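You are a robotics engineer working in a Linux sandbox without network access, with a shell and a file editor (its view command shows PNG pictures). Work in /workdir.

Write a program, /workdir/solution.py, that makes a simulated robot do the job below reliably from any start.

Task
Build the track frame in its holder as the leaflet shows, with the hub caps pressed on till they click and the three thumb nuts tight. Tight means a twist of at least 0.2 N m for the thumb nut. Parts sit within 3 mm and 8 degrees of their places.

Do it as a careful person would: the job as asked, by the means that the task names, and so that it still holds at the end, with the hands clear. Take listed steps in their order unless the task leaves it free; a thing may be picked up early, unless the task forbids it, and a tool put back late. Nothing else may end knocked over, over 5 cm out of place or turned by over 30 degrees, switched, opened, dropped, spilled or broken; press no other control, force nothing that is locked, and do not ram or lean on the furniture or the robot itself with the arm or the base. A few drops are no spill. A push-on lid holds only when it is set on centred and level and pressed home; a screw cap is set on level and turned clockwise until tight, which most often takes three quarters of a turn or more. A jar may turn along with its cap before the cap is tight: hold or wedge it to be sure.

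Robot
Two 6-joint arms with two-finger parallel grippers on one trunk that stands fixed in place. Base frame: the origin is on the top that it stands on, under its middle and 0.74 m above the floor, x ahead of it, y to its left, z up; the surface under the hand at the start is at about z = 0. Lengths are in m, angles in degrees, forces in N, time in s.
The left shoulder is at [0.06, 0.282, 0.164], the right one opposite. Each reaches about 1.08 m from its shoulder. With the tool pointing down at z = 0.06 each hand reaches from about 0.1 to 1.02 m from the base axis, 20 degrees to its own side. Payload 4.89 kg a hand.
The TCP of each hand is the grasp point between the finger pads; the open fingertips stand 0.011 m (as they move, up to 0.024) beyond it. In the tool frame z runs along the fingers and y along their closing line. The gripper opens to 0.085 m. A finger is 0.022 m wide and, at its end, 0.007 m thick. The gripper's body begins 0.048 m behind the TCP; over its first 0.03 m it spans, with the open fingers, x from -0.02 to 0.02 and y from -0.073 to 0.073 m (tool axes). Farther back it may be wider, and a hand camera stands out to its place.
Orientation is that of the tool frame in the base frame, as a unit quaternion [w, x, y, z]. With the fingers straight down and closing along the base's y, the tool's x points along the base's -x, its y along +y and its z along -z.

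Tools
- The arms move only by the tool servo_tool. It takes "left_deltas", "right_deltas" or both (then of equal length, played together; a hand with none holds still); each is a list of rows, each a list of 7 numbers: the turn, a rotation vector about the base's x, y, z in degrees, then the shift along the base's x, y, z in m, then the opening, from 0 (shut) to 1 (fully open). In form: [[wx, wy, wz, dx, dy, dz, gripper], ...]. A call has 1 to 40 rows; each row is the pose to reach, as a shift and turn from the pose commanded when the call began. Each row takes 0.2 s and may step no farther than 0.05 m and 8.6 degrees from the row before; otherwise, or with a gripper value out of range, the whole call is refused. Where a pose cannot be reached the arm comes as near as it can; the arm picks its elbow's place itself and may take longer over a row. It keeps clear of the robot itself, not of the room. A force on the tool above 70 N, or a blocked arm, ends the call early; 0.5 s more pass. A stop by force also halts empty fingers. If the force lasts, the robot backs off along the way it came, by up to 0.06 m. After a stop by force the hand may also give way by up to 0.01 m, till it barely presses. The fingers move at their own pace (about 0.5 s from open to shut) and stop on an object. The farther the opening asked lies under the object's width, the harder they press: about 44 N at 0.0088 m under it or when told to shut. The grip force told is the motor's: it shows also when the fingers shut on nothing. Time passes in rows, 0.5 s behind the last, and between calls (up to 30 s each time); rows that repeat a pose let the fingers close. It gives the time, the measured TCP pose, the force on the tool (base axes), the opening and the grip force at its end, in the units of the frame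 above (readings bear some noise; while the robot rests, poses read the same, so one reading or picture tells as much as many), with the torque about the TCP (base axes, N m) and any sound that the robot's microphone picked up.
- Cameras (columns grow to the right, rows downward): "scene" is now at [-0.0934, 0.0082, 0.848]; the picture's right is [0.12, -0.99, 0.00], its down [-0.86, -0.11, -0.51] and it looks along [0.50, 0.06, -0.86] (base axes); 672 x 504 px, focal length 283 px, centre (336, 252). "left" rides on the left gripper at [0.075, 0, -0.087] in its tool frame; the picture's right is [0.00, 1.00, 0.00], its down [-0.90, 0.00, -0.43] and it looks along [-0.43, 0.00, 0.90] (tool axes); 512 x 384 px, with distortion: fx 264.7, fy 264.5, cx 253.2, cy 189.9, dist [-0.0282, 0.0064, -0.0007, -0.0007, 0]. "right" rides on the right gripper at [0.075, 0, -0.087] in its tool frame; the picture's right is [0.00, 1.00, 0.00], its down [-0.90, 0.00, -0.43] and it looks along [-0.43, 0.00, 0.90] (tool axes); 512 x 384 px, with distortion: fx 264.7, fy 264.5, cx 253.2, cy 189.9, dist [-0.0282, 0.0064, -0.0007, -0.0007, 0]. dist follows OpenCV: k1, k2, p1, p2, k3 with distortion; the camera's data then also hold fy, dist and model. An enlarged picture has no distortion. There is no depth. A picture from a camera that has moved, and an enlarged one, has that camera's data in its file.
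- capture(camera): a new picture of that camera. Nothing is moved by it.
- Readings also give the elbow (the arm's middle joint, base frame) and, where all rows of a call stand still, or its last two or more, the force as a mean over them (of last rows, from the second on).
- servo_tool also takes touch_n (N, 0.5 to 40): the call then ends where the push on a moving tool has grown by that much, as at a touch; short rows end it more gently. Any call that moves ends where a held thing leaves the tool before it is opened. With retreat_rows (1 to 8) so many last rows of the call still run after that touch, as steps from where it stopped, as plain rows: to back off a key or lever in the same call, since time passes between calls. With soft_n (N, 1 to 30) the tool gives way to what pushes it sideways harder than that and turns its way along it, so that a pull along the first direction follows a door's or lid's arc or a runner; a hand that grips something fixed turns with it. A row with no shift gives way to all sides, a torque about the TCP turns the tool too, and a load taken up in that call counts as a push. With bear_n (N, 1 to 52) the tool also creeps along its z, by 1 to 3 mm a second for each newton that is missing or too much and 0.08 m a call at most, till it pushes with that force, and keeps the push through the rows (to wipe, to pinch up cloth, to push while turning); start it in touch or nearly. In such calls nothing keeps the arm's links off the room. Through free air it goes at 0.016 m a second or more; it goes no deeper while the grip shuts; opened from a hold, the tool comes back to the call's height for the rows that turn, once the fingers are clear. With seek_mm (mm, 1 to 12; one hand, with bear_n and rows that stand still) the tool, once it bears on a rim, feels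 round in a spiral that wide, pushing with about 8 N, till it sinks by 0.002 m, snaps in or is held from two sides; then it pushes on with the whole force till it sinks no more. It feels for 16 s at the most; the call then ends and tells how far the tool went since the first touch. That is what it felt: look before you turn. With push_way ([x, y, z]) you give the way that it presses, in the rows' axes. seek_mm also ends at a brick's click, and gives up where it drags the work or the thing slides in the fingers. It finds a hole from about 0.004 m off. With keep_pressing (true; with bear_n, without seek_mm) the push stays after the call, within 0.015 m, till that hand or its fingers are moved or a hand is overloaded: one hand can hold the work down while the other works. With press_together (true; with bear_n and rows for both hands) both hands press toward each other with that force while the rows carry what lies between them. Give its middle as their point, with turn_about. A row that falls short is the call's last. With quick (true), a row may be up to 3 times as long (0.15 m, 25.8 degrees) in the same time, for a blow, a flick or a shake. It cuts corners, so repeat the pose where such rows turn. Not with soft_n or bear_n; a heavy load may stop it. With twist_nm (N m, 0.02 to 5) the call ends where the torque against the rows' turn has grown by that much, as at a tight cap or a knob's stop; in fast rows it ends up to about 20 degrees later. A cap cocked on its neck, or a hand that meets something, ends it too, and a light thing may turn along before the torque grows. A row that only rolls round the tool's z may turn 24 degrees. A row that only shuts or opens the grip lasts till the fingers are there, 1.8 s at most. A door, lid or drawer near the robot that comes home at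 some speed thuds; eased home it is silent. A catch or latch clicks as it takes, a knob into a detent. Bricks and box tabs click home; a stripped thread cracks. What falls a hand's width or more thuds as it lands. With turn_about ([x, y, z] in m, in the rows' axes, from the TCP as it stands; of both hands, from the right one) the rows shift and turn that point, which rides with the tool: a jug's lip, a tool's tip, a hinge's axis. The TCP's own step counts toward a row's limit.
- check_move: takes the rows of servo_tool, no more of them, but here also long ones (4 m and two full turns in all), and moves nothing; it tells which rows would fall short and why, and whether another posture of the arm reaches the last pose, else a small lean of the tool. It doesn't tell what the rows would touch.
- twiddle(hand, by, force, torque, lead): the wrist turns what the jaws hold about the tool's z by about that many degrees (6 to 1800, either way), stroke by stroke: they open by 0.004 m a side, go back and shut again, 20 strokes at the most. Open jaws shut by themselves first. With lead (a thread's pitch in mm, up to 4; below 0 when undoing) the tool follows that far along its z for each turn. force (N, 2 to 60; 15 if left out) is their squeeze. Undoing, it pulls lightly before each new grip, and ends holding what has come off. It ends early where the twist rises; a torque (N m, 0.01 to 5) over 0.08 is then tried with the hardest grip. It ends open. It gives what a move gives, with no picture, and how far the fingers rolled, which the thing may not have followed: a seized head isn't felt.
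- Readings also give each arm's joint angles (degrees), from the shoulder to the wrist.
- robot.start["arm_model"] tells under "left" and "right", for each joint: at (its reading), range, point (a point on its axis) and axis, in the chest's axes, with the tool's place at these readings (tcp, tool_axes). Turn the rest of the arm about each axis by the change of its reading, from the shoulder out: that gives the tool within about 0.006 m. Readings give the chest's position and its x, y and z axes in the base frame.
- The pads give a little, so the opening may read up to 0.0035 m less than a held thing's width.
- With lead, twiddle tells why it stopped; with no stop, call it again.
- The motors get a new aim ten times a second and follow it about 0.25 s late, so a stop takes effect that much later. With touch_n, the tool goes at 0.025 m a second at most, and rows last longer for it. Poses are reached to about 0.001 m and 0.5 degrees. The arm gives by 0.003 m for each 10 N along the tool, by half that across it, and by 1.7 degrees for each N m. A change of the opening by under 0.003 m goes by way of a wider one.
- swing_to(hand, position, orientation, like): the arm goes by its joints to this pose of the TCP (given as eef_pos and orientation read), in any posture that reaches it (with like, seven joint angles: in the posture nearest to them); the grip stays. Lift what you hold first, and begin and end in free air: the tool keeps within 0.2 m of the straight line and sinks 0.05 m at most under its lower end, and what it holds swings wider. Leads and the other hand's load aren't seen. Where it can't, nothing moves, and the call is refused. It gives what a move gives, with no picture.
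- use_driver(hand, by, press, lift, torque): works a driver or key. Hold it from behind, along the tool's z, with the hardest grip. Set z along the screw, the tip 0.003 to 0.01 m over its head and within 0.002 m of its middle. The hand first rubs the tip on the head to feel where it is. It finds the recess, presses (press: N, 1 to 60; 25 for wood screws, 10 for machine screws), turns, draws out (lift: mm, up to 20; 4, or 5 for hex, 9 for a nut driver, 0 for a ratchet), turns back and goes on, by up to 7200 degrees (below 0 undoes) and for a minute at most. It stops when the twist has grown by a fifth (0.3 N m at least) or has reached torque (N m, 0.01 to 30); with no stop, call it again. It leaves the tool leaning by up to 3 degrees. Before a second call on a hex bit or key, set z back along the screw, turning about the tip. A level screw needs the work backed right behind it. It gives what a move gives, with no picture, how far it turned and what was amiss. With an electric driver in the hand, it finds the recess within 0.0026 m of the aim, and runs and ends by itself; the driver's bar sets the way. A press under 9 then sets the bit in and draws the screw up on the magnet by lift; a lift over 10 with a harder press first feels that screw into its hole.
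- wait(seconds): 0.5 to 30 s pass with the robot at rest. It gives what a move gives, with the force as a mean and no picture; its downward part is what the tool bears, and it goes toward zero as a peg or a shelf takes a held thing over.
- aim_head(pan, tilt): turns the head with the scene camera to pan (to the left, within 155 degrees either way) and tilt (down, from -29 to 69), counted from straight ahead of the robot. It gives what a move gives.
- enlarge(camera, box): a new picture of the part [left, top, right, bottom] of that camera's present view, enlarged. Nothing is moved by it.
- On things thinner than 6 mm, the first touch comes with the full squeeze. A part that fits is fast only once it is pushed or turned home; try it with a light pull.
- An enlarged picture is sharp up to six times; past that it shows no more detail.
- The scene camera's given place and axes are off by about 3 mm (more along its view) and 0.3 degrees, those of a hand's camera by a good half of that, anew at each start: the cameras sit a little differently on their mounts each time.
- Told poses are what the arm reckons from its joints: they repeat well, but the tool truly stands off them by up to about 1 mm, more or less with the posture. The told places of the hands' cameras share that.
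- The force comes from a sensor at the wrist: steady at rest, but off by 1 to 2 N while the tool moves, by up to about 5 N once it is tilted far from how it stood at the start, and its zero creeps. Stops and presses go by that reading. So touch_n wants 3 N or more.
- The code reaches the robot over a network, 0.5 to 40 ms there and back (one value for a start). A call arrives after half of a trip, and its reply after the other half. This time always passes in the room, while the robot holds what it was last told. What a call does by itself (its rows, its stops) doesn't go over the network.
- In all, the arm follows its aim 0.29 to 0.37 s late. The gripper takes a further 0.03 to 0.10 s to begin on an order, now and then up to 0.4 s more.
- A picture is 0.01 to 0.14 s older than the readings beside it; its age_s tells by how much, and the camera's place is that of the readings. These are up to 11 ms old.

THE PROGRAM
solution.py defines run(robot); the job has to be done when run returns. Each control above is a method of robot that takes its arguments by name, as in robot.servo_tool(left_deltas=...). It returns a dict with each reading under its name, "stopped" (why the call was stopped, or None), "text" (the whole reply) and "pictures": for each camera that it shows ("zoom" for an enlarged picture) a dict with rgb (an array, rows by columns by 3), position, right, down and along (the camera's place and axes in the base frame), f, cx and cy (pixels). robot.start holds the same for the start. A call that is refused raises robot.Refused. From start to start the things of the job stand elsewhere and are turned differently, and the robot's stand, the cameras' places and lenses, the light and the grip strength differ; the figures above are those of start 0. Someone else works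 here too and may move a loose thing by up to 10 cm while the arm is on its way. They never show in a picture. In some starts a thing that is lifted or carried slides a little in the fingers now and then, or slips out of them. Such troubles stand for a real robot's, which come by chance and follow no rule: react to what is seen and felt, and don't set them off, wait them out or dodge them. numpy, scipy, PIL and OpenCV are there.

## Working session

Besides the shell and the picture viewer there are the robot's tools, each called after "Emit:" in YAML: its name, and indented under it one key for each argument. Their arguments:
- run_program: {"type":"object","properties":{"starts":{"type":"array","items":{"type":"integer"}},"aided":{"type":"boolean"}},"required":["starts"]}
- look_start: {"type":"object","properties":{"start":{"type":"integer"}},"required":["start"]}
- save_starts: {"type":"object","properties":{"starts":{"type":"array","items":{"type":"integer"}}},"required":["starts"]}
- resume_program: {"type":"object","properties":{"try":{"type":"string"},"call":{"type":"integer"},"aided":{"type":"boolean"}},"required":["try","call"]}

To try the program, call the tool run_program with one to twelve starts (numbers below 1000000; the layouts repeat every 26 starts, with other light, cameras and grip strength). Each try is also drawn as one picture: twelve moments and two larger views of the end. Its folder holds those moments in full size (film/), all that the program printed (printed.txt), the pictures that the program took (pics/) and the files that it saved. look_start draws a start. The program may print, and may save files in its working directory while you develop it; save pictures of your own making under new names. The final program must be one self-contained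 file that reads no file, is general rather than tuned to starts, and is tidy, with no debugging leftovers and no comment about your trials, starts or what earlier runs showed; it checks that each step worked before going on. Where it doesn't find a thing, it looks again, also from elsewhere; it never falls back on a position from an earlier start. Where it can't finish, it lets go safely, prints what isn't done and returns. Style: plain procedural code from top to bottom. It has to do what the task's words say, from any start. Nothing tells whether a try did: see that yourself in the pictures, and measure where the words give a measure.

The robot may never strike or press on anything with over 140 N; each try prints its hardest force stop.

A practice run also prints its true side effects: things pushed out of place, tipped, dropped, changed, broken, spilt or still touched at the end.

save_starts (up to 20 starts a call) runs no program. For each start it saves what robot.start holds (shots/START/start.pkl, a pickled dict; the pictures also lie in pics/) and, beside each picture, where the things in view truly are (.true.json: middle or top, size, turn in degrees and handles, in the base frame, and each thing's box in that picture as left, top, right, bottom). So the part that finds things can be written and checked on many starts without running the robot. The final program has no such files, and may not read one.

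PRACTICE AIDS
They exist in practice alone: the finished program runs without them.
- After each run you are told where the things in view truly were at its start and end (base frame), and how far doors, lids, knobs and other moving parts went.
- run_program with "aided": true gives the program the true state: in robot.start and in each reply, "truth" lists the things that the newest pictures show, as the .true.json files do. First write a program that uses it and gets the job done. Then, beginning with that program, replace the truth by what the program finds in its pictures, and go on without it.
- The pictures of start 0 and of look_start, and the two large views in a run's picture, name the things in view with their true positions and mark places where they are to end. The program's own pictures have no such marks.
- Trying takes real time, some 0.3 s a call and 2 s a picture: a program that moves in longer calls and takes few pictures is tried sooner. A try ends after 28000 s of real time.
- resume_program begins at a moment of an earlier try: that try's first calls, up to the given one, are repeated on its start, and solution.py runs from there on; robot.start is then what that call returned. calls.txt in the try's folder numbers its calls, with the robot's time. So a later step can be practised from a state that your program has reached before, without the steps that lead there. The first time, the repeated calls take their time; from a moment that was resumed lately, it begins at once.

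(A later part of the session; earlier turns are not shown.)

```bash
cd /workdir/dev; cat p1_head.py p2_edges.py
```

```text
"""Build the track frame in its holder, step by step as the leaflet shows."""
import cv2
import numpy as np
from scipy.spatial.transform import Rotation

MM = 0.001
UP = np.array([0.0, 0.0, 1.0])
SIDE = {'left': 1, 'right': -1}
OTHER = {'left': 'right', 'right': 'left'}
DOWN = np.diag([-1.0, 1.0, -1.0])

# The kit, in mm. The frame's own x points to its far side and its y to the idler; heights count from the table.
STUDS = [(10, -95), (10, 0), (10, 95)]
ROLLER_PINS = [(-20, y) for y in (-88, -44, 0, 44, 88)]
TOP_PINS = [(20, -48), (20, 48)]
IDLER_SHAFT, SPROCKET_SHAFT = (0, 152), (0, -152)
PIN_TOPS = {**dict.fromkeys(STUDS, 60), **dict.fromkeys(ROLLER_PINS + TOP_PINS, 50), IDLER_SHAFT: 51.5, SPROCKET_SHAFT: 51.5}

# The leaflet's steps in their order: the part, the pin that it goes on and the height of its foot there.
STEPS = ([('sleeve', pin, 20) for pin in STUDS] + [('roller', pin, 20) for pin in ROLLER_PINS]
         + [('top roller', pin, 20) for pin in TOP_PINS] + [('idler', IDLER_SHAFT, 20), ('sprocket', SPROCKET_SHAFT, 20)]
         + [('cap', SPROCKET_SHAFT, 45), ('cap', IDLER_SHAFT, 45), ('plate', (0, 0), 45)] + [('nut', pin, 51) for pin in STUDS])

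# A shape is told in its own axes, from its foot. Its edges are 'rings' (z, radius) round its z, 'marks'
# (x, y, z, radius), straight 'lines' and the 'sides' (z0, z1, radius) of round walls; 'solid' lists
# (z0, z1, inner radius, outer radius). 'grip' is its width between the pads, 'tip' the fingertips' height on it.
HEXAGON = [(6.1 * np.cos(k * np.pi / 3), 6.1 * np.sin(k * np.pi / 3)) for k in range(7)]
PARTS = {
    'sleeve': dict(height=25, radius=6, grip=12, tip=13, either_way=True,
                   solid=[(0, 25, 3.3, 6)], sides=[(0, 25, 6)],
                   rings=[(24.6, 6), (25, 4.1), (24.2, 3.3), (0.4, 6), (0, 4.1), (0.8, 3.3)]),
    'roller': dict(height=24, radius=13, grip=26, tip=11, either_way=True,
                   solid=[(0, 2.5, 3.3, 13), (2.5, 21.5, 3.3, 11), (21.5, 24, 3.3, 13)], sides=[(4, 20, 11)],
                   rings=[(23.5, 13), (24, 4.2), (23.2, 3.3), (0.5, 13), (0, 4.2), (0.8, 3.3)]),
    'top roller': dict(height=24, radius=9, grip=18, tip=11, either_way=True,
                       solid=[(0, 3, 3.3, 9), (3, 21, 3.3, 8), (21, 24, 3.3, 9)], sides=[(4, 20, 8)],
                       rings=[(23.5, 9), (24, 4.1), (23.2, 3.3), (0.5, 9), (0, 4.1), (0.8, 3.3)]),
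    'idler': dict(height=24, radius=29, grip=58, tip=5, either_way=True,
                  solid=[(0, 24, 23, 26), (4, 20, 5.3, 26), (8.5, 15.5, 5.3, 29), (0, 24, 5.3, 9)],
                  sides=[(0, 8.5, 26), (15.5, 24, 26), (8.5, 15.5, 29)],
                  rings=[(24, 26), (24, 22.5), (23.2, 5.3), (24, 9), (15.5, 29), (8.5, 29),
                         (0, 26), (0, 22.5), (0.8, 5.3), (0, 9)]),
    'sprocket': dict(height=24, radius=28.5, grip=56, tip=5, either_way=True,
                     solid=[(0, 24, 5.5, 21), (8, 16, 5.5, 25)], sides=[(17, 24, 21), (0, 7, 21)],
                     rings=[(23.7, 21), (0.3, 21)]),
    'cap': dict(height=15, radius=10, grip=20, tip=3, either_way=False,
                solid=[(0, 12, 3, 10), (9, 12, 0, 10), (12, 13.3, 0, 8.5), (13.3, 14.5, 0, 7)], sides=[(0, 12, 10)],
                rings=[(12, 10), (0.7, 10), (0, 3.7)]),
    'nut': dict(height=14, radius=13, grip=25.8, tip=3, either_way=False,
                solid=[(0, 4, 3.2, 6.5), (4, 14, 3.2, 12.7)], sides=[(4, 14, 12.8), (0, 4, 6.5)],
                rings=[(13.6, 12.7), (14, 4.0), (4.4, 12.7), (0.2, 6.5), (0, 3.8)]),
    'plate': dict(height=6, size=(58, 224, 6), grip=58, tip=-4, either_way=False, spacing=4,
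                  marks=[(x, y, 6, 3.15) for x, y in STUDS] + [(x, y, 6, 3.5) for x, y in ROLLER_PINS + TOP_PINS],
                  lines=[((-29, -110, 6), (-29, 110, 6)), ((29, -60, 6), (29, 60, 6))]),
}
HEX_BORE = dict(PARTS['sprocket'], spacing=0.4,
                lines=[((*a, z), (*b, z)) for z in (0, 24) for a, b in zip(HEXAGON, HEXAGON[1:])])
PINS = dict(height=0, marks=[(x, y, top - drop, r) for (x, y), top in PIN_TOPS.items() for drop, r in ((0, 2.1), (0.9, 3))])
PIN = dict(height=0, rings=[(0, 2.1), (-0.9, 3)], sides=[(-6, -1, 3)])


# ---------------------------------------------------------------- small geometry

def unit(v):
    v = np.asarray(v, float)
    return v / np.linalg.norm(v, axis=-1, keepdims=True)


def turn(axis, degrees):
    return Rotation.from_rotvec(np.radians(degrees) * np.asarray(axis, float)).as_matrix()


def rotvec(R):
    return Rotation.from_matrix(R).as_rotvec(degrees=True)


def heading(degrees):
    return np.array([np.cos(np.radians(degrees)), np.sin(np.radians(degrees)), 0.0])


def wrap(degrees, period=360.0):
    return (degrees + period / 2) % period - period / 2


def angle_between(a, b):
    return np.degrees(np.arccos(np.clip(np.dot(a, b), -1, 1)))


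def axes_along(axis):
    """Some axes whose z is this axis."""
    first = unit(np.cross(axis, (1.0, 0, 0) if abs(axis[0]) < 0.8 else (0, 1.0, 0)))
    return np.column_stack([first, np.cross(axis, first), axis])


def yaw_of(axes):
    return np.degrees(np.arctan2(axes[1, 0], axes[0, 0]))


def tool_axes(yaw, tilt):
    """Fingers down, leant by tilt about their closing line; at yaw 0 the camera is on the robot's side."""
    return Rotation.from_euler('ZY', np.stack([yaw, tilt], -1), degrees=True).as_matrix() @ DOWN


def box_between(low, high):
    """A box is (middle, axes, half sizes); this one is given by two corners in mm."""
    low, high = np.array(low, float) * MM, np.array(high, float) * MM
    return (low + high) / 2, np.eye(3), np.abs(high - low) / 2


def placed(box, origin, axes):
    return origin + axes @ box[0], axes @ box[1], box[2]

# ---------------------------------------------------------------- pictures and edges
# A view is a dict: rgb, eye (the camera's place), axes (columns right, down, along), f and centre.

WIDEST_SHIFT = 120


def project(view, points):
    local = (np.asarray(points, float) - view['eye']) @ view['axes']
    return view['centre'] + view['f'] * local[..., :2] / np.maximum(local[..., 2:], 1e-3)


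def rays(view, pixels):
    flat = (np.asarray(pixels, float) - view['centre']) / view['f']
    return np.concatenate([flat, np.ones_like(flat[..., :1])], -1) @ view['axes'].T


def onto_level(view, pixels, z):
    ray = rays(view, pixels)
    return view['eye'] + ray * (z - view['eye'][2]) / ray[..., 2:]


def inside(view, pixels, margin=0):
    rows, columns = view['rgb'].shape[:2]
    return ((pixels[..., 0] >= margin) & (pixels[..., 0] <= columns - 1 - margin)
            & (pixels[..., 1] >= margin) & (pixels[..., 1] <= rows - 1 - margin))


def pick_pixels(image, pixels):
    pixels = np.asarray(pixels, np.float32)
    return cv2.remap(image, pixels[..., 0], pixels[..., 1], cv2.INTER_LINEAR, borderMode=cv2.BORDER_REPLICATE)


def gradients(view):
    if 'gradients' not in view:
        image = np.sqrt(cv2.GaussianBlur(view['rgb'].astype(np.float32), (0, 0), 1.0) + 4)
        view['gradients'] = [cv2.Sobel(image, cv2.CV_32F, 1 - k, k, scale=1 / 8) for k in (0, 1)]
    return view['gradients']


def edge_strength(gx, gy, nx, ny):
    """How strong an edge with this normal is; edges that run another way count for little."""
    across = np.sqrt(((gx * nx + gy * ny) ** 2).mean(-1))
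    along = np.sqrt(((gy * nx - gx * ny) ** 2).mean(-1))
    return np.maximum(across - 0.6 * along, 0)


def hidden_by_box(eye, points, box):
    """Whether the line from the eye to each point passes through a box (middle, axes, half sizes)."""
    middle, axes, half = box
    start = (eye - middle) @ axes
    step = (points - eye) @ axes
    step = np.where(np.abs(step) < 1e-9, 1e-9, step)
    a, b = (-half - start) / step, (half - start) / step
    enter, leave = np.minimum(a, b).max(-1), np.maximum(a, b).min(-1)
    return (enter < leave) & (enter < 1) & (leave > 0)


def circle(middle, radius, count):
    angles = np.linspace(0, 2 * np.pi, count, endpoint=False)
    out = np.column_stack([np.cos(angles), np.sin(angles), 0 * angles])
    return middle + radius * out, np.cross(UP, out)


def segment(start, end, spacing):
    run = np.subtract(end, start, dtype=float)
    shares = np.linspace(0.1, 0.9, int(np.linalg.norm(run) / spacing) + 2)[:, None]
    return start + shares * run, np.tile(unit(run), (len(shares), 1))


def outline(view, shape, middle, axes):
    """The edges of a body that this view shows: points, their pixels and their normals there."""
    foot = middle - axes[:, 2] * shape['height'] / 2 * MM
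    eye = (view['eye'] - foot) @ axes / MM
    pieces = [circle((0, 0, z), r, int(np.clip(r * 7, 32, 84))) for z, r in shape.get('rings', ())]
    pieces += [circle((x, y, z), r, 20) for x, y, z, r in shape.get('marks', ())]
    pieces += [segment(a, b, shape['spacing']) for a, b in shape.get('lines', ())]
    for z0, z1, r in shape.get('sides', ()):
        away = np.hypot(eye[0], eye[1])
        for sign in (-1, 1) if away > 1.3 * r else ():
            out = r * heading(np.degrees(np.arctan2(eye[1], eye[0]) + sign * np.arccos(r / away)))
            pieces.append(segment(out + UP * z0, out + UP * z1, 0.9))
    points, tangents = (np.vstack(column) for column in zip(*pieces))
    march = points + np.geomspace(0.8, 60, 22)[:, None, None] * unit(eye - points)
    z, r = march[..., 2], np.hypot(march[..., 0], march[..., 1])
    seen = np.ones(len(points), bool)
    for z0, z1, inner, outer in shape.get('solid', ()):
        seen &= ~((z > z0 + 0.05) & (z < z1 - 0.05) & (r > inner + 0.9 * (inner > 0)) & (r < outer - 0.25)).any(0)
    points, tangents = foot + points @ axes.T * MM, tangents @ axes.T
    for box in view.get('blocks', ()):
        seen &= ~hidden_by_box(view['eye'], points, box)
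    pixels = project(view, points)
    along = project(view, points + tangents * 1e-4) - pixels
    normals = np.stack([-along[:, 1], along[:, 0]], 1) / (np.linalg.norm(along, axis=1, keepdims=True) + 1e-9)
    seen &= inside(view, pixels, 3)
    return points[seen], pixels[seen], normals[seen]


def coarser(view, middle, grain):
    """The view with pixels of about grain (m) at this place, if its own are finer."""
    factor = int(grain * view['f'] / np.linalg.norm(middle - view['eye']) + 0.5)
    if factor <= 1:
        return view
    if factor not in view:
        rows, columns = np.array(view['rgb'].shape[:2]) // factor
        rgb = cv2.resize(view['rgb'][:rows * factor, :columns * factor], (columns, rows), interpolation=cv2.INTER_AREA)
        view[factor] = dict(rgb=rgb, eye=view['eye'], axes=view['axes'], f=view['f'] / factor,
                            centre=(view['centre'] + 0.5) / factor - 0.5, blocks=view.get('blocks', ()))
    return view[factor]


def match_map(view, pixels, normals, reach):
    """How much edge an outline finds in the picture for every shift of up to reach pixels."""
    if 'directed' not in view:
        gx, gy = gradients(view)
        maps = [edge_strength(gx, gy, np.float32(np.cos(a)), np.float32(np.sin(a))) for a in np.arange(8) * np.pi / 8]
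        view['directed'] = [cv2.copyMakeBorder(cv2.GaussianBlur(m / (m + np.float32(0.1)), (0, 0), 0.8),
                                               *[WIDEST_SHIFT] * 4, cv2.BORDER_CONSTANT) for m in maps]
    bins = np.round(np.arctan2(normals[:, 1], normals[:, 0]) / (np.pi / 8)).astype(int) % 8
    total = np.zeros((2 * reach + 1, 2 * reach + 1), np.float32)
    for (u, v), k in zip(np.round(pixels).astype(int) + WIDEST_SHIFT - reach, bins):
        total += view['directed'][k][v:v + 2 * reach + 1, u:u + 2 * reach + 1]
    return total


def best_place(views, shape, middle, axes, spans, grain=0.0004):
    """Tries the body at all shifts within spans (rows, m, either way). Returns the best middle and its score."""
    steps = [np.linspace(-1, 1, 2 * int(np.linalg.norm(span) / grain + 0.5) + 1) for span in spans]
    shifts = np.stack(np.meshgrid(*steps), -1).reshape(-1, len(spans)) @ np.array(spans)
    score, count = np.zeros(len(shifts)), 0
    for view in views:
        view = coarser(view, middle, grain)
        points, pixels, normals = outline(view, shape, middle, axes)
        if len(points) >= 12:
            moves = np.round(project(view, points.mean(0) + shifts) - project(view, points.mean(0))).astype(int)
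            reach = min(np.abs(moves).max(), WIDEST_SHIFT)
            moves = np.clip(moves, -reach, reach) + reach
            score += match_map(view, pixels, normals, reach)[moves[:, 1], moves[:, 0]]
            count += len(points)
    return (middle + shifts[score.argmax()], score.max() / count) if count else (middle, 0.0)


def nearest_edges(view, pixels, normals, reach):
    """For each point the offset along its normal to the likeliest edge, and that edge's strength."""
    offsets = np.arange(-np.ceil(reach) - 1, np.ceil(reach) + 2)
    across = pixels[:, None] + offsets[None, :, None] * normals[:, None]
    gx, gy = (pick_pixels(g, across) for g in gradients(view))
    strength = edge_strength(gx, gy, normals[:, 0, None, None], normals[:, 1, None, None])
    before, here, after = strength[:, :-2], strength[:, 1:-1], strength[:, 2:]
    peak = np.where((here >= before) & (here > after), here, 0)
    best = (peak / (peak + 0.1) * np.exp(-(offsets[1:-1] / reach) ** 2)).argmax(1)
    rows = np.arange(len(pixels))
    a, b, c = before[rows, best], here[rows, best], after[rows, best]
    fine = np.clip(0.5 * (a - c) / np.minimum(a - 2 * b + c, -1e-9), -0.5, 0.5)
    return offsets[1:-1][best] + fine, peak[rows, best]


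def fit_body(views, shape, middle, axes, shifts, turns=(), reaches=(1.0, 0.7, 0.5, 0.35, 0.3)):
    """Moves a body until its outline lies on the edges in the views.

    shifts (m) and turns (rotation vectors, degrees) hold, as rows, the changes that are likely.
    Returns a dict: middle, axes, the share of the outline that was found and the count of its points.
    """
    shifts, turns = np.reshape(shifts, (-1, 3)), np.radians(np.reshape(turns, (-1, 3)))
    fit = dict(middle=middle, axes=axes, share=0.0, count=0)
    amounts = np.zeros(len(shifts) + len(turns))
    for reach in reaches:
        rows, gaps, weights, found = [], [], [], []
        for view in views:
            points, pixels, normals = outline(view, shape, fit['middle'], fit['axes'])
            if len(points) < 8:
                continue
            scale = view['f'] / np.linalg.norm(points.mean(0) - view['eye'])
            span = max(reach * MM * scale, 1.5)
            offset, strength = nearest_edges(view, pixels, normals, span)
            slope = np.stack([((project(view, points + e * 1e-5) - pixels) * normals).sum(1) for e in np.eye(3)], 1) / 1e-5
            rows.append(np.hstack([slope @ shifts.T, np.cross(points - fit['middle'], slope) @ turns.T]) / scale)
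            gaps.append(offset / scale)
            weights.append(strength / (strength + 0.06) / (1 + (offset / (0.5 * span)) ** 2))
            found.append(np.clip(strength / 0.06, 0, 1) * (np.abs(offset) < max(0.3 * MM * scale, 1.0)))
        if not rows:
            return dict(fit, share=0.0, count=0)
        rows, gaps, weights = np.vstack(rows), np.concatenate(gaps), np.concatenate(weights) / (0.5 * MM) ** 2
        normal = rows.T @ (rows * weights[:, None]) + np.eye(len(amounts))
        amounts += np.linalg.solve(normal, rows.T @ (weights * gaps) - amounts)
        fit = dict(middle=middle + amounts[:len(shifts)] @ shifts, share=float(np.concatenate(found).mean()),
                   axes=Rotation.from_rotvec(amounts[len(shifts):] @ turns).as_matrix() @ axes, count=len(gaps))
    return fit
```

```bash
cd /workdir/dev; cat p3_arm.py p4_move.py
```

```text
# ---------------------------------------------------------------- the robot's shape
# A pose is (x, y, z, yaw, tilt) of the TCP. A link is (one end, the other end, radius).

UPPER_ARM, FOREARM, SHOULDER_Z, WRIST_ASIDE, WRIST_AHEAD, WRIST_TO_TCP = 0.425, 0.392, 0.164, 0.1337, 0.1, 0.242
FULL_GAP = 0.085
HEAD_POST = [box_between((-50, -50, 0), (50, 50, 60)), box_between((-40, -40, 60), (40, 40, 110)),
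             box_between((-90, -28, 110), (70, 28, 150)), box_between((-40, -18, 150), (15, 18, 330)),
             box_between((-90, -18, 330), (-10, 18, 560))]


def base_of(hand):
    return np.array([0.06, 0.42 * SIDE[hand], 0.0])


def tip_beyond(gap):
    """How far the fingertips stand beyond the TCP at this opening."""
    return float(np.interp(gap, (0, 0.012, 0.03, 0.045, 0.06, 0.085), (23.8, 24.2, 23.4, 21.7, 18.9, 11.0))) * MM


def finger_boxes(gap):
    tip, half = tip_beyond(gap) / MM, gap / 2 / MM
    return [box_between((-width, sign * (half + inner), tip - high), (width, sign * (half + outer), tip - low))
            for width, inner, outer, low, high in ((11, 0, 7, 0, 38), (11, 7, 14, 7, 40), (19, 2, 31, 37, 60))
            for sign in (-1, 1)]


def palm_boxes():
    return [box_between((-20, -73, -100), (20, 73, -35)), box_between((-55, -42, -150), (38, 42, -78)),
            box_between((38, -16, -122), (98, 16, -82))]


def surface_points(box, spacing):
    middle, axes, half = box
    grid = np.stack(np.meshgrid(*[np.linspace(-h, h, int(np.ceil(2 * h / spacing)) + 1) for h in half]), -1).reshape(-1, 3)
    return middle + grid[(np.abs(grid) > half - 1e-9).any(1)] @ axes.T


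def tool_points(gap):
    """Points on the gripper in its own frame, and the room that each needs."""
    groups = [surface_points(box, spacing) for box, spacing
              in zip(finger_boxes(gap) + palm_boxes(), (0.0075, 0.0075, 0.011, 0.011, 0.02, 0.02, 0.034, 0.047, 0.032))]
    room = np.repeat(np.array((0, 0, 0, 0, 2, 2, 5, 6, 6)) * MM, [len(g) for g in groups])
    return np.vstack(groups), room


def posture(hand, poses):
    """The arm's links, its heading, its last joint's angle and whether it reaches, for each of the poses."""
    side, base = SIDE[hand], base_of(hand)
    axes = tool_axes(poses[:, 3], poses[:, 4])
    wrist = poses[:, :3] - WRIST_TO_TCP * axes[:, :, 2]
    out = wrist - base
    ahead = np.sqrt(np.maximum(out[:, 0] ** 2 + out[:, 1] ** 2 - WRIST_ASIDE ** 2, 1e-6))
    facing = np.arctan2(out[:, 1], out[:, 0]) + side * np.arctan2(WRIST_ASIDE, ahead)
    forward = np.stack([np.cos(facing), np.sin(facing), 0 * facing], 1)
    inward = side * np.cross(forward, UP)
    spur = side * unit(np.cross(inward, axes[:, :, 2]))
    knee = wrist - WRIST_AHEAD * spur
    far, high = ((knee - base) * forward).sum(1), knee[:, 2] - SHOULDER_Z
    span = np.hypot(far, high)
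    bend = np.arccos(np.clip((span ** 2 - UPPER_ARM ** 2 - FOREARM ** 2) / (2 * UPPER_ARM * FOREARM), -1, 1))
    lean = np.arctan2(far, high) - np.arctan2(FOREARM * np.sin(bend), UPPER_ARM + FOREARM * np.cos(bend))
    shoulder = base + SHOULDER_Z * UP + 0 * forward
    elbow = shoulder + UPPER_ARM * (np.sin(lean)[:, None] * forward + np.cos(lean)[:, None] * UP)
    roll = np.degrees(np.arctan2((spur * axes[:, :, 1]).sum(1), -(spur * axes[:, :, 0]).sum(1)))
    links = [(base + 0 * forward, shoulder, 0.064), (shoulder, shoulder + 0.15 * inward, 0.064),
             (shoulder + 0.138 * inward, elbow + 0.138 * inward, 0.052), (elbow, elbow + 0.15 * inward, 0.064),
             (elbow, knee - 0.127 * inward, 0.046), (knee - 0.15 * inward, knee, 0.044),
             (knee - 0.02 * spur, wrist, 0.044), (wrist - 0.02 * axes[:, :, 2], wrist + 0.09 * axes[:, :, 2], 0.044)]
    reaches = ((ahead > 0.09) & (np.abs(facing) < np.radians(150)) & (np.abs(roll) < 168) & (lean > np.radians(-60))
               & (bend > np.radians(20)) & (bend < np.radians(160)) & (np.abs((inward * axes[:, :, 2]).sum(1)) < 0.9))
    return dict(links=links, axes=axes, facing=np.degrees(facing), roll=roll, reaches=reaches)


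def link_balls(links, count=7):
    """Balls along the links: their middles for each pose, and their radii."""
    shares = np.linspace(0, 1, count)[:, None]
    middles = np.concatenate([a[:, None] + shares * (b - a)[:, None] for a, b, _ in links], 1)
    return middles, np.repeat([radius for _, _, radius in links], count)


def from_link(points, link):
    a, b, radius = link
    run, offset = (b - a)[:, None], points - a[:, None]
    share = np.clip((offset * run).sum(-1) / (run * run).sum(-1), 0, 1)
    return np.linalg.norm(offset - share[..., None] * run, axis=-1) - radius


def from_solid(points, solid):
    """The distance of points from a box, or from a drum (middle, axis, (radius, half height))."""
    middle, axes, half = solid
    local = (points - middle) @ axes
    if len(half) == 2:
        local = np.stack([np.sqrt(np.maximum(((points - middle) ** 2).sum(-1) - local ** 2, 0)), local], -1)
    beyond = np.abs(local) - half
    return np.linalg.norm(np.maximum(beyond, 0), axis=-1) + np.minimum(beyond.max(-1), 0)


def drum(foot, radius, height):
    return np.asarray(foot, float) + UP * height / 2, UP, np.array([radius, height / 2])


def free_room(hand, poses, gap, solids, others, load=None):
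    """For each pose the least room (m, at most 0.02) that arm, hand and load have; below 0 they would hit.

    others are the other arm's links; load holds points of the carried part in the tool's frame.
    """
    arm = posture(hand, poses)
    points, need = tool_points(gap)
    if load is not None:
        points, need = np.vstack([points, load]), np.concatenate([need, np.zeros(len(load))])
    tool = poses[:, None, :3] + points @ arm['axes'].transpose(0, 2, 1)
    balls, radii = link_balls(arm['links'][2:])
    points, need = np.concatenate([tool, balls], 1), np.concatenate([need, radii + 0.012])
    room = np.where(arm['reaches'], 0.02, -1.0)
    room = np.minimum(room, (balls[..., 2] - radii).min(1) - 0.012)
    room = np.minimum(room, (tool[..., 2] - need[:tool.shape[1]]).min(1) * 10)
    near = np.concatenate([tool[:, ::3], balls[:, -21:]], 1)
    near_need = np.concatenate([need[:tool.shape[1]:3], radii[-21:]]) + 0.012
    for link in arm['links'][:3]:
        room = np.minimum(room, (from_link(near, link) - near_need).min(1))
    room = np.minimum(room, from_link(tool[:, ::3], arm['links'][4]).min(1) - 0.02)
    for link in others:
        room = np.minimum(room, (from_link(points[:, ::2], link) - need[::2]).min(1) - 0.025)
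    low, high = (points - need[:, None]).min(1), (points + need[:, None]).max(1)
    for solid in solids:
        size = np.linalg.norm(solid[2]) + 0.02
        close = (room > -0.01) & (solid[0] > low - size).all(1) & (solid[0] < high + size).all(1)
        if close.any():
            room[close] = np.minimum(room[close], (from_solid(points[close], solid) - need).min(1))
    return room

# ---------------------------------------------------------------- moving
# job is a dict with all that is known: the robot and its last reply, for each hand the pose that it is
# told to hold (aim), its opening and its load, and the solids and parts on the table.

STAND = HEAD_POST + [drum(base_of(hand), 0.076, 0.025) for hand in SIDE]
PARKED = {hand: np.array([0.45, 0.39 * side, 0.45, 0, 0]) for hand, side in SIDE.items()}


def reading(job, hand, name):
    return np.array(job['reply'][f'{hand}_{name}'])


def measured(job, hand):
    w, x, y, z = reading(job, hand, 'orientation')
    return reading(job, hand, 'eef_pos'), Rotation.from_quat([x, y, z, w]).as_matrix()


def aimed(job, hand):
    position, axes = job['aim'][hand]
    return np.array([*position, *Rotation.from_matrix(axes @ DOWN).as_euler('ZYX', degrees=True)[:2]])


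def lose_aim(job, hand):
    """After a stop the pose that the arm holds is known from readings alone."""
    job['aim'][hand], job['readings'][hand] = measured(job, hand), 1


def mend_aim(job, hand):
    """Each move in free air lands with its own small error, so the readings are averaged."""
    job['readings'][hand] += 1
    share = 1 / job['readings'][hand]
    (position, axes), (read, read_axes) = job['aim'][hand], measured(job, hand)
    job['aim'][hand] = position + share * (read - position), turn(rotvec(read_axes @ axes.T), share) @ axes


def drive(job, hand, poses, **options):
    """Plays the poses as rows. Returns why the arm stopped early, or None."""
    for first in range(0, len(poses), 40):
        part = np.array(poses[first:first + 40])
        position, axes = job['aim'][hand]
        goals = tool_axes(part[:, 3], part[:, 4])
        turns = rotvec(goals @ axes.T)
        for before, here in zip(turns, turns[1:]):
            if np.linalg.norm(here - before) > 180:
                here *= 1 - 360 / np.linalg.norm(here)
        rows = np.column_stack([turns, part[:, :3] - position, np.full(len(part), min(job['gap'][hand] / FULL_GAP, 1.0))])
        job['reply'] = job['robot'].servo_tool(**{hand + '_deltas': rows.tolist()}, **options)
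        job['aim'][hand] = part[-1, :3], goals[-1]
        if job['reply']['stopped'] or 'bear_n' in options or 'soft_n' in options:
            lose_aim(job, hand)
        elif np.linalg.norm(measured(job, hand)[0] - part[-1, :3]) > 0.02:
            lose_aim(job, hand)
            return 'fell short'
        if job['reply']['stopped']:
            return job['reply']['stopped']
    return None


def line(start, goal, step=0.045, swing=8.0):
    """Evenly spaced poses after start, up to goal."""
    change = goal - start
    change[3] = wrap(change[3])
    count = np.ceil(max(np.linalg.norm(change[:3]) / step, np.linalg.norm(change[3:]) / swing, 1))
    return start + np.arange(1, count + 1)[:, None] / count * change


def sweep(hand, start, goal, step=0.045, swing=8.0):
    """Like line, but round the arm's base, and turning the way that the last joint allows."""
    ends, base = np.array([start, goal]), base_of(hand)
    facing = posture(hand, ends)['facing']
    ends[:, 3] = facing + wrap(ends[:, 3] - facing)
    out = ends[:, :3] - base
    ends[:, 0], ends[:, 1] = np.hypot(out[:, 0], out[:, 1]), np.arctan2(out[:, 1], out[:, 0])
    change = ends[1] - ends[0]
    length = np.linalg.norm(change[:3] * (1, ends[:, 0].max(), 1))
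    count = np.ceil(max(length / step, np.linalg.norm(change[3:]) / swing, 1))
    poses = ends[0] + np.arange(1, count + 1)[:, None] / count * change
    poses[:, :2] = base[:2] + poses[:, :1] * np.column_stack([np.cos(poses[:, 1]), np.sin(poses[:, 1])])
    return poses


def moved(pose, shift):
    return np.concatenate([pose[..., :3] + shift, pose[..., 3:]], -1)


def backed(pose, distance):
    """The pose drawn back along the fingers."""
    return moved(pose, -distance * tool_axes(pose[..., 3], pose[..., 4])[..., 2])


def raised(pose, level):
    return backed(pose, max(level - pose[2], 0) / np.cos(np.radians(pose[4])))


def part_solid(part):
    shape = PARTS[part['kind']]
    if part['kind'] == 'plate':
        return part['middle'], part['axes'], np.array(shape['size']) / 2 * MM
    return part['middle'], part['axes'][:, 2], np.array([shape['radius'], shape['height'] / 2]) * MM


def arm_links(hand, pose):
    """The links of an arm at this pose, with one more for its gripper."""
    return posture(hand, pose[None])['links'] + [(backed(pose[None], 0.11)[:, :3], backed(pose[None], 0.04)[:, :3], 0.085)]


def frame_point(job, pin, height):
    return job['frame'][0] + job['frame'][1] @ np.array([*pin, height]) * MM


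def fixed_solids(job):
    solids = job['room'] + job['leaflet'] + job['board'] + job['rests']
    if job['frame'] is not None:
        solids += [placed(box, *job['frame']) for box in HOLDER]
        solids += [drum(frame_point(job, pin, 0), 0.003, top * MM) for pin, top in PIN_TOPS.items()]
    return solids


def room_at(job, hand, poses, gap=None, without=None, other=None):
    """The room at these poses for the hand with its load, or else for the bare hand with this opening.

    The other arm is taken to be parked unless its pose is given.
    """
    load = job['load'][hand]
    points = load['points'] if load and gap is None else None
    if gap is None:
        gap = load['gap'] if load else max(job['gap'][hand], reading(job, hand, 'finger_gap'))
    solids = fixed_solids(job) + [part_solid(part) for part in job['parts'] if part is not without and part is not load]
    others = arm_links(OTHER[hand], PARKED[OTHER[hand]] if other is None else other)
    return free_room(hand, poses, gap, solids, others, points)


def route(job, hand, goal):
    """Legs of poses that lead to the goal clear of everything, as low as may be; None if there are none."""
    start, other, load = aimed(job, hand), aimed(job, OTHER[hand]), job['load'][hand]
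    needs = np.minimum(room_at(job, hand, np.array([start, goal]), other=other) - 0.001, 0.007)
    if np.linalg.norm(start[:2] - goal[:2]) < 0.03 and np.abs(wrap(start[3:] - goal[3:])).max() < 12:
        if room_at(job, hand, line(start, goal, 0.008), other=other).min() >= max(needs.min(), 0):
            return [line(start, goal)]
    hang = max(0.024, load['points'][:, 2].max() if load and load['kind'] != 'plate' else 0)
    levels = hang + np.array((0.038, 0.052, 0.069, 0.09, 0.12, 0.16, 0.22, 0.29))
    chance = np.random.default_rng(0)
    for trial in range(250):
        level = levels[trial] if trial < len(levels) else chance.uniform(levels[0], 0.13 + trial * 0.001)
        stops = [raised(start, level), raised(goal, level)]
        if trial >= len(levels):
            direct = sweep(hand, *stops)
            via = direct[chance.integers(len(direct))] + chance.normal(size=5) * (0.07, 0.07, 0.03, 25, 8)
            via[2], via[4] = max(via[2], level), via[4] * chance.uniform()
            stops.insert(1, via)
        fine = np.vstack([sweep(hand, a, b, 0.012, 4.0) for a, b in zip(stops, stops[1:])])
        if any(room_at(job, hand, some, other=other).min() < 0.007 for some in (fine[::4], fine)):
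            continue
        if (np.abs(np.diff(posture(hand, fine)['roll'])) > 30).any():
            continue
        if all(room_at(job, hand, line(a, b, 0.01), other=other).min() >= need
               for (a, b), need in zip(((start, stops[0]), (stops[-1], goal)), needs)):
            legs = [(start, stops[0])] + list(zip(stops, stops[1:])) + [(stops[-1], goal)]
            return [line(a, b) if k in (0, len(legs) - 1) else sweep(hand, a, b)
                    for k, (a, b) in enumerate(legs) if np.abs(a - b).max() > 1e-4]
    return None


def travel(job, hand, goal):
    """Takes the hand through free air to the goal. Returns None, or why it is not there."""
    legs = route(job, hand, np.array(goal, float))
    if legs is None:
        return 'no way'
    for leg in legs:
        stopped = drive(job, hand, np.vstack([leg, leg[-1]]) if leg is legs[-1] else leg)
        if stopped:
            return stopped
        mend_aim(job, hand)
    return None if np.linalg.norm(measured(job, hand)[0] - goal[:3]) < 0.004 else 'fell short'


def park(job, hand):
    if np.linalg.norm(aimed(job, hand)[:3] - PARKED[hand][:3]) > 0.01:
        travel(job, hand, PARKED[hand])


def go(job, hand, goal):
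    """Like travel, with the other arm out of the way."""
    park(job, OTHER[hand])
    job['active'] = hand
    return travel(job, hand, goal)


def shift(job, hand, by, step=0.045, **options):
    start = aimed(job, hand)
    return drive(job, hand, line(start, moved(start, by), step), **options)


def set_gap(job, hand, gap):
    """Opens or shuts the fingers where the hand stands, and returns the gap that they reach."""
    job['gap'][hand] = gap
    drive(job, hand, [aimed(job, hand)] * 2)
    return float(reading(job, hand, 'finger_gap'))
```

```bash
cd /workdir/dev; cat p5_map.py p6_parts.py
```

```text
# ---------------------------------------------------------------- the table from above
# A map is a picture of one level, 1 mm to the pixel, whose rows run along x and whose columns run along y.

LEVEL = np.eye(3)[:2]
COLOURED = dict(red=['sprocket'], yellow=['top roller', 'nut'], dark=['roller', 'cap', 'sleeve', 'idler'])
BOARD = [box_between((-50, -75, 0), (50, 75, 8))] + [box_between((22, y - 4, 8), (32, y + 4, 19)) for y in (-45, 0, 45)]
HOLDER = [box_between((-61, -198, 0), (61, 198, 12)), box_between((-29, -186, 12), (29, 186, 20))] + [
    box_between((-44, y - 15, 12), (44, y + 15, 20)) for y in (-66, 66)]
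RESTS = [box_between((-36, y - 6, -15), (36, y + 6, -3)) for y in (-63, 63)]
MAP_CORNER, MAP_SIZE, MAP_Z = np.array([-0.15, -0.85]), (1100, 1700), 0.012
MAP_X, MAP_Y = np.meshgrid(*[corner + np.arange(size, dtype=np.float32) * np.float32(MM)
                             for corner, size in zip(MAP_CORNER.tolist(), MAP_SIZE)], indexing='ij')


def disc(width):
    return cv2.getStructuringElement(cv2.MORPH_ELLIPSE, (width, width))


def opened(mask, width):
    return cv2.morphologyEx(mask.astype(np.uint8), cv2.MORPH_OPEN, disc(width)) > 0


def closed(mask, width):
    return cv2.morphologyEx(mask.astype(np.uint8), cv2.MORPH_CLOSE, disc(width)) > 0


def largest_patch(mask):
    count, labels, stats, _ = cv2.connectedComponentsWithStats(mask.astype(np.uint8))
    return labels == 1 + stats[1:, cv2.CC_STAT_AREA].argmax() if count > 1 else mask


def under(box, margin=0.0):
    """The map's pixels that lie under a level box."""
    middle, axes, half = box
    x, y = MAP_X - np.float32(middle[0]), MAP_Y - np.float32(middle[1])
    return np.all([np.abs(x * np.float32(axes[0, k]) + y * np.float32(axes[1, k])) < half[k] + margin for k in (0, 1)], 0)


def paint_out(mask, view, points):
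    """Clears the part of a picture's mask that the convex body with these points covers."""
    points = points[(points - view['eye']) @ view['axes'][:, 2] > 0.01]
    if len(points) > 2:
        pixels = np.clip(project(view, points), -20000, 20000)
        cv2.fillConvexPoly(mask, cv2.convexHull(np.round(pixels).astype(np.int32)), 0)


def robot_bodies(job, margin):
    """Convex clouds of points that cover the robot as it stands."""
    ball = unit(surface_points(box_between((-1, -1, -1), (1, 1, 1)), 0.5 * MM))
    bodies = [surface_points(box, 0.02) for box in HEAD_POST]
    for hand in SIDE:
        for a, b, radius in posture(hand, aimed(job, hand)[None])['links'][1:]:
            bodies.append(np.vstack([a + share * (b - a) + (radius + 0.008) * ball for share in np.linspace(0, 1, 6)]))
        rim = circle(base_of(hand), 1, 24)[0] - base_of(hand)
        bodies.append(base_of(hand) + np.vstack([rim * 0.076, rim * 0.076 + UP * 0.02, rim * 0.062 + UP * 0.22]))
        for middle, axes, half in finger_boxes(float(reading(job, hand, 'finger_gap'))) + palm_boxes()[:2]:
            bodies.append(surface_points(placed((middle, axes, half + margin), *measured(job, hand)), 0.01))
    return bodies


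def table_map(views, bodies):
    """Lays views from one place onto the map. That is a view too; 'clear' tells what the bodies do not hide."""
    eye = views[0]['eye']
    chart = dict(rgb=np.zeros((*MAP_SIZE, 3), np.uint8), clear=np.zeros(MAP_SIZE, bool), eye=eye, f=(eye[2] - MAP_Z) / MM,
                 axes=np.array([[0, 1, 0], [1, 0, 0], [0, 0, -1.0]]), centre=(eye[:2] - MAP_CORNER)[::-1] / MM)
    for view in views:
        lens = np.array([[view['f'], 0, view['centre'][0]], [0, view['f'], view['centre'][1]], [0, 0, 1]])
        warp = lens @ view['axes'].T @ np.column_stack([(0, MM, 0), (MM, 0, 0), (*MAP_CORNER, MAP_Z) - view['eye']])
        mask = np.full(view['rgb'].shape[:2], 255, np.uint8)
        for body in bodies:
            paint_out(mask, view, body)
        way = dict(M=warp, dsize=MAP_SIZE[::-1], flags=cv2.INTER_LINEAR | cv2.WARP_INVERSE_MAP)
        ahead = warp[2, 0] * np.arange(MAP_SIZE[1]) + warp[2, 1] * np.arange(MAP_SIZE[0])[:, None] + warp[2, 2] > 0.02
        shown = (cv2.warpPerspective(np.full_like(mask, 255), **way) == 255) & ahead
        chart['rgb'][shown] = cv2.warpPerspective(view['rgb'], **way)[shown]
        chart['clear'] |= (cv2.warpPerspective(mask, **way) == 255) & ahead
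    chart['clear'] &= np.hypot(MAP_X - eye[0], MAP_Y - eye[1]) < 1.6 * eye[2]
    return dict(chart, **colour_classes(chart['rgb'], chart['clear']))


def colour_classes(image, clear):
    """Masks of the map by colour. Tints are taken against the blue table's, which cancels the light's own."""
    logs = np.log(cv2.GaussianBlur(image, (0, 0), 0.8).astype(np.float32) + 12)
    light, red, green = logs.mean(2), logs[..., 0] - logs[..., 2], logs[..., 1] - logs[..., 2]
    bluish = clear & (red < -0.15) & (green - red < 0.4)
    if not bluish.any():
        bluish = clear | True
    light, red, green = (tint - np.median(tint[bluish][::7]) for tint in (light, red, green))
    blue = clear & (np.abs(red) < 0.2) & (np.abs(green - red / 2) < 0.07) & (light > -0.9)
    weight = cv2.blur(blue.astype(np.float32), (101, 101))
    local = light - cv2.blur(light * blue, (101, 101)) / np.maximum(weight, 0.05)
    masks = dict(table=blue & (local > -0.6), dark=local < -0.6, red=(red > 1.0) & (green < 0.45 * red),
                 yellow=(red > 1.45) & (green > 0.55 * red), wood=opened((red > 0.7) & (red < 1.55) & (green > 0.5 * red), 5),
                 white=(red > 0.25) & (red < 0.85) & (local > 0.1))
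    return {name: mask & clear for name, mask in masks.items()}


def best_rectangle(score, size, border):
    """The pixel and yaw of the rectangle (mm) whose inside stands out most against its border, and by how much."""
    small = cv2.resize(score.astype(np.float32), None, fx=1 / 4, fy=1 / 4, interpolation=cv2.INTER_AREA)
    span = int(np.hypot(*size) / 8 + border / 2)
    x, y = np.mgrid[-span:span + 1, -span:span + 1] * 4.0
    best = (-np.inf, None, None)
    for yaw in np.arange(-90, 90, 2.0):
        c, s, _ = heading(yaw)
        beyond = np.maximum(np.abs(c * x + s * y) - size[0] / 2, np.abs(c * y - s * x) - size[1] / 2)
        within = np.clip(0.5 - beyond / 4, 0, 1)
        around = (beyond < border) * (1 - within)
        found = cv2.filter2D(small, -1, within / within.sum() - around / around.sum(), borderType=cv2.BORDER_CONSTANT)
        if found.max() > best[0]:
            best = found.max(), np.array(np.unravel_index(found.argmax(), found.shape)), yaw
    return best[1][::-1] * 4 + 1.5, best[2], best[0]


def find_frame(chart):
    """The frame is the dark strip on the white holder; its pins tell which way round it lies."""
    pixel, yaw, _ = best_rectangle(-1.0 * chart['white'], (58, 330), 14)
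    tries = []
    for axes in (turn(UP, yaw + more) for more in (-1, 0, 1, 179, 180, 181)):
        spans = axes.T[:2] * ((0.012,), (0.021,))
        tries.append((*best_place([chart], PINS, onto_level(chart, pixel, 0.02) * (1, 1, 0), axes, spans, 0.001), axes))
    middle, score, axes = max(tries, key=lambda found: found[1])
    fit = fit_body([chart], PINS, middle, axes, LEVEL * 0.002, [UP], (2.0, 1.5, 1.0))
    return (fit['middle'], fit['axes']) if score > 0.46 else None


def find_leaflet(job, chart):
    """The leaflet's sloping face and the stand behind it, from the line on which its foot meets the table."""
    beyond = (MAP_X > job['frame'][0][0] + 0.075) & (MAP_X < job['table'][1][0] - 0.03) & under(table_box(job), -0.01)
    sheet = largest_patch(opened(closed(chart['white'] & beyond, 9), 15))
    columns = np.flatnonzero(sheet.any(0))
    if len(columns) < 200:
        return []
    middle = columns[len(columns) // 6:-len(columns) // 6]
    foot = sheet[:, middle].argmax(0)
    half = len(middle) // 2
    slope = np.median((foot[-half:] - foot[:half]) / (middle[-half:] - middle[:half]))
    start = np.median(foot - slope * middle)
    along = columns[sheet[np.round(start + slope * columns + 6).astype(int), columns]]
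    column = (along.min() + along.max()) / 2
    origin = onto_level(chart, (column, start + slope * column), 0) - (0.002, 0, 0)
    axes = turn(UP, -np.degrees(np.arctan(slope)))
    return [placed(box_between((-2, -213, -5), (9, 213, 308)), origin, axes @ turn((0, 1, 0), 29.4)),
            placed(box_between((60, -213, 0), (195, 213, 100)), origin, axes),
            placed(box_between((120, -213, 0), (195, 213, 210)), origin, axes)]


def table_box(job):
    low, high = job['table']
    return box_between((*low / MM, -20), (*high / MM, 0))


def find_fixtures(job, chart):
    """Finds the table's edges, the wall and the bench beside it, the leaflet and the parts board."""
    x, y, _ = job['frame'][0]
    limits = []
    for k, band, least in ((0, np.abs(MAP_Y - y) < 0.42, 0.3), (1, np.abs(MAP_X - x - 0.1) < 0.14, 0.7)):
        share = (chart['table'] & band).sum(1 - k) / np.maximum((chart['clear'] & band).sum(1 - k), 40)
        limits.append(MAP_CORNER[k] + np.flatnonzero(np.convolve(share > least, np.ones(9), 'same') > 6)[[0, -1]] * MM)
    job['table'] = low, high = np.array(limits).T
    wall, side = high[0] / MM + 5, low[1] / MM
    job['room'] = STAND + [
        box_between((wall, -1500, 0), (wall + 300, 1500, 1500)),
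        box_between((0, side - 600, 0), (wall, side - 30, 15)),
        box_between((200, side - 600, 0), (wall, side - 130, 110)),
        box_between((wall - 240, side - 600, 0), (wall, side - 110, 330))]
    job['leaflet'] = find_leaflet(job, chart) or job['leaflet']
    pixel, yaw, contrast = best_rectangle(chart['wood'] & under(table_box(job), -0.01), (100, 150), 10)
    if contrast > 0.4:
        job['board'] = [placed(box, onto_level(chart, pixel, 0.008) * (1, 1, 0), turn(UP, yaw)) for box in BOARD]

# ---------------------------------------------------------------- finding the parts
# A part is a dict: kind, middle and axes; 'sure' once it was seen whole and well, 'fitted' once it is on the frame.

def part_points(part, margin=0.0):
    """Points whose hull covers a part."""
    middle, axes, half = part_solid(part)
    if part['kind'] == 'plate':
        return surface_points((middle, axes, half + margin), 0.009)
    rim = circle(0, half[0] + margin, 20)[0]
    return middle + np.vstack([rim + UP * sign * (half[1] + margin) for sign in (-1, 1)]) @ part['axes'].T


def box_points(boxes, margin):
    return [surface_points((middle, axes, half + margin), 0.03) for middle, axes, half in boxes]


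def uncovered(chart, clouds):
    """The map's pixels that none of these convex clouds of points covers."""
    mask = np.ones(MAP_SIZE, np.uint8)
    for points in clouds:
        paint_out(mask, chart, points)
    return mask > 0


def cover(chart, mask, part):
    """The share of a part's picture that lies in the mask, and how well the two fit each other."""
    hull = cv2.convexHull(np.round(project(chart, part_points(part))).astype(np.int32))[:, 0]
    low, high = hull.min(0) - 6, hull.max(0) + 7
    if low.min() < 0 or (high > MAP_SIZE[::-1]).any():
        return 0.0, 0.0
    near = mask[low[1]:high[1], low[0]:high[0]]
    within = cv2.fillConvexPoly(np.zeros(near.shape, np.uint8), hull - low, 1)
    both, around = (near & (within > 0)).sum(), cv2.dilate(within, disc(11)) > 0
    return both / within.sum(), both / (near & around | (within > 0)).sum()


def ground_under(job, place):
    """The height of what a round part would stand on there."""
    boxes = job['board'][:1] + [placed(box, *job['frame']) for box in HOLDER]
    boxes += [part_solid(part) for part in job['parts'] if part['kind'] == 'plate']
    tops = [middle[2] + half[2] for middle, axes, half in boxes if (np.abs((place - middle) @ axes)[:2] < half[:2]).all()]
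    return max(tops, default=0.0)


def resting_poses(kind):
    """The ways that a round part can rest on a level top: its axis and the height of its middle."""
    shape = PARTS[kind]
    poses = [(axis, shape['height'] / 2 * MM) for axis in ([UP] if shape['either_way'] else [UP, -UP])]
    return poses + [(heading(yaw), shape['radius'] * MM) for yaw in range(0, 180 if shape['either_way'] else 360, 15)]


def name_patch(job, chart, odd, pixel, kinds):
    """The part that best explains the odd patch at this pixel. Of a shiny sleeve little looks odd."""
    tries = []
    for kind in kinds:
        for axis, height in resting_poses(kind):
            level, axes = ground_under(job, onto_level(chart, pixel, MAP_Z)) + height, axes_along(axis)
            spans = LEVEL * (0.016 if kind in ('sleeve', 'idler', 'sprocket') else 0.011)
            middle, edges = best_place([chart], PARTS[kind], onto_level(chart, pixel, level), axes, spans, 0.001)
            part = dict(kind=kind, middle=middle, axes=axes, edges=edges)
            fit = cover(chart, odd, part)[1]
            tries.append((edges + 0.5 * (min(3 * fit, 0.6) if kind == 'sleeve' else fit) + 0.06 * (axis[2] > 0), part))
    return max(tries, key=lambda found: found[0], default=(0.0, None))


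def find_round_parts(job, chart, changed=None):
    """The round parts that lie about on a map, and the mask of where any part would have shown.

    On the holder only what is yellow, red or has changed since the last survey stands out.
    """
    reach = [(MAP_X > 0.04) | (np.abs(np.abs(MAP_Y) - 0.2) < 0.1), under(table_box(job), -0.01)]
    searched = chart['clear'] & np.all(reach, 0) & uncovered(chart, box_points(job['leaflet'][:1], 0.004))
    plain = uncovered(chart, box_points([placed(HOLDER[0], *job['frame'])] + job['rests'], 0.004))
    built = uncovered(chart, box_points([placed(box_between((-35, -184, 12), (35, 184, 66)), *job['frame'])], 0))
    built &= uncovered(chart, [part_points(part, 0.005) for part in job['parts'] if part['kind'] == 'plate'])
    odd = built & (chart['yellow'] | chart['red'] | plain & ~chart['table'] & ~chart['wood'])
    if changed is not None:
        odd |= changed & ~(plain & built)
    odd = opened(closed(opened(odd & searched, 3), 7), 5)
    searched &= plain & built
    left, parts = odd.astype(np.uint8), []
    for _ in range(40):
        _, radius, _, pixel = cv2.minMaxLoc(cv2.distanceTransform(left, cv2.DIST_L2, 5))
        if radius < 2.8:
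            break
        near = np.hypot(*np.mgrid[-30:31, -30:31]) <= radius + 1
        colour = next((name for name in COLOURED
                       if cv2.getRectSubPix(chart[name].view(np.uint8), (61, 61), pixel)[near].mean() > 0.25), 'dark')
        kinds = [kind for kind in COLOURED[colour] if 0.3 < radius / PARTS[kind]['radius'] < 1.9]
        score, part = name_patch(job, chart, odd, pixel, kinds)
        cv2.circle(left, pixel, int(radius) + 4, 0, -1)
        if score > 0.8 and part['edges'] > 0.5 and not any(overlapping(part, other) for other in parts):
            paint_out(left, chart, part_points(part, 0.004))
            parts.append(dict(part, sure=score > 0.97 and cover(chart, searched, part)[0] > 0.9))
    return parts, searched


def overlapping(part, other):
    return np.linalg.norm(part['middle'] - other['middle']) < 0.5 * (PARTS[part['kind']]['radius'] + PARTS[other['kind']]['radius']) * MM + 0.009


def find_plate(job, chart):
    """The plate is the long yellow patch; its holes tell which way round it lies."""
    yellow = chart['yellow'] & under(table_box(job)) & uncovered(chart, box_points(job['leaflet'][:1], 0.004))
    pixel, yaw, contrast = best_rectangle(yellow, (56, 220), 8)
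    if contrast < 0.5:
        return None
    tries = []
    for axes in (turn(UP, yaw + more + half) for more in (-1.5, 0, 1.5) for half in (0, 180)):
        tries.append((*best_place([chart], PARTS['plate'], onto_level(chart, pixel, 0.015), axes, LEVEL * 0.009, 0.001), axes))
    middle, edges, axes = max(tries, key=lambda found: found[1])
    fit = fit_body([chart], PARTS['plate'], middle, axes, LEVEL * 0.002, [UP], (2.0, 1.5, 1.0))
    return dict(kind='plate', middle=fit['middle'], axes=fit['axes'], sure=edges > 0.55)


def loose_parts(job):
    return [part for part in job['parts'] if not part.get('fitted') and all(part is not load for load in job['load'].values())]


def forget(job, part):
    job['parts'] = [other for other in job['parts'] if other is not part]


def update_parts(job, chart, changed=None, keep=None):
    """Brings the list of parts up to what a map shows. A part that it misses is first doubted, then forgotten."""
    found, searched = find_round_parts(job, chart, changed)
    known = [part for part in loose_parts(job) if part['kind'] != 'plate']
    for part in known:
        same = [new for new in found if overlapping(part, new)]
        if same and part is not keep:
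            new = max(same, key=lambda other: other['sure'])
            agrees = new['kind'] == part['kind'] and np.linalg.norm(new['middle'] - part['middle']) < 0.008
            if (new['sure'] or not part['sure']) and not (agrees and part.get('examined')):
                part.update(new, examined=False)
        elif not same and part is not keep and cover(chart, searched, part)[0] > 0.95:
            if not part['sure']:
                forget(job, part)
            part['sure'] = False
    job['parts'] += [new for new in found if not any(overlapping(part, new) for part in known)]
    job['unseen'] &= ~cv2.erode(searched.view(np.uint8), disc(31)).view(bool)


def missing_kinds(job):
    """The kinds of which fewer parts are known than the leaflet asks for."""
    known = [part['kind'] for part in job['parts']]
    wanted = [kind for kind, _, _ in STEPS]
    return [kind for kind in PARTS if known.count(kind) < wanted.count(kind)]
```

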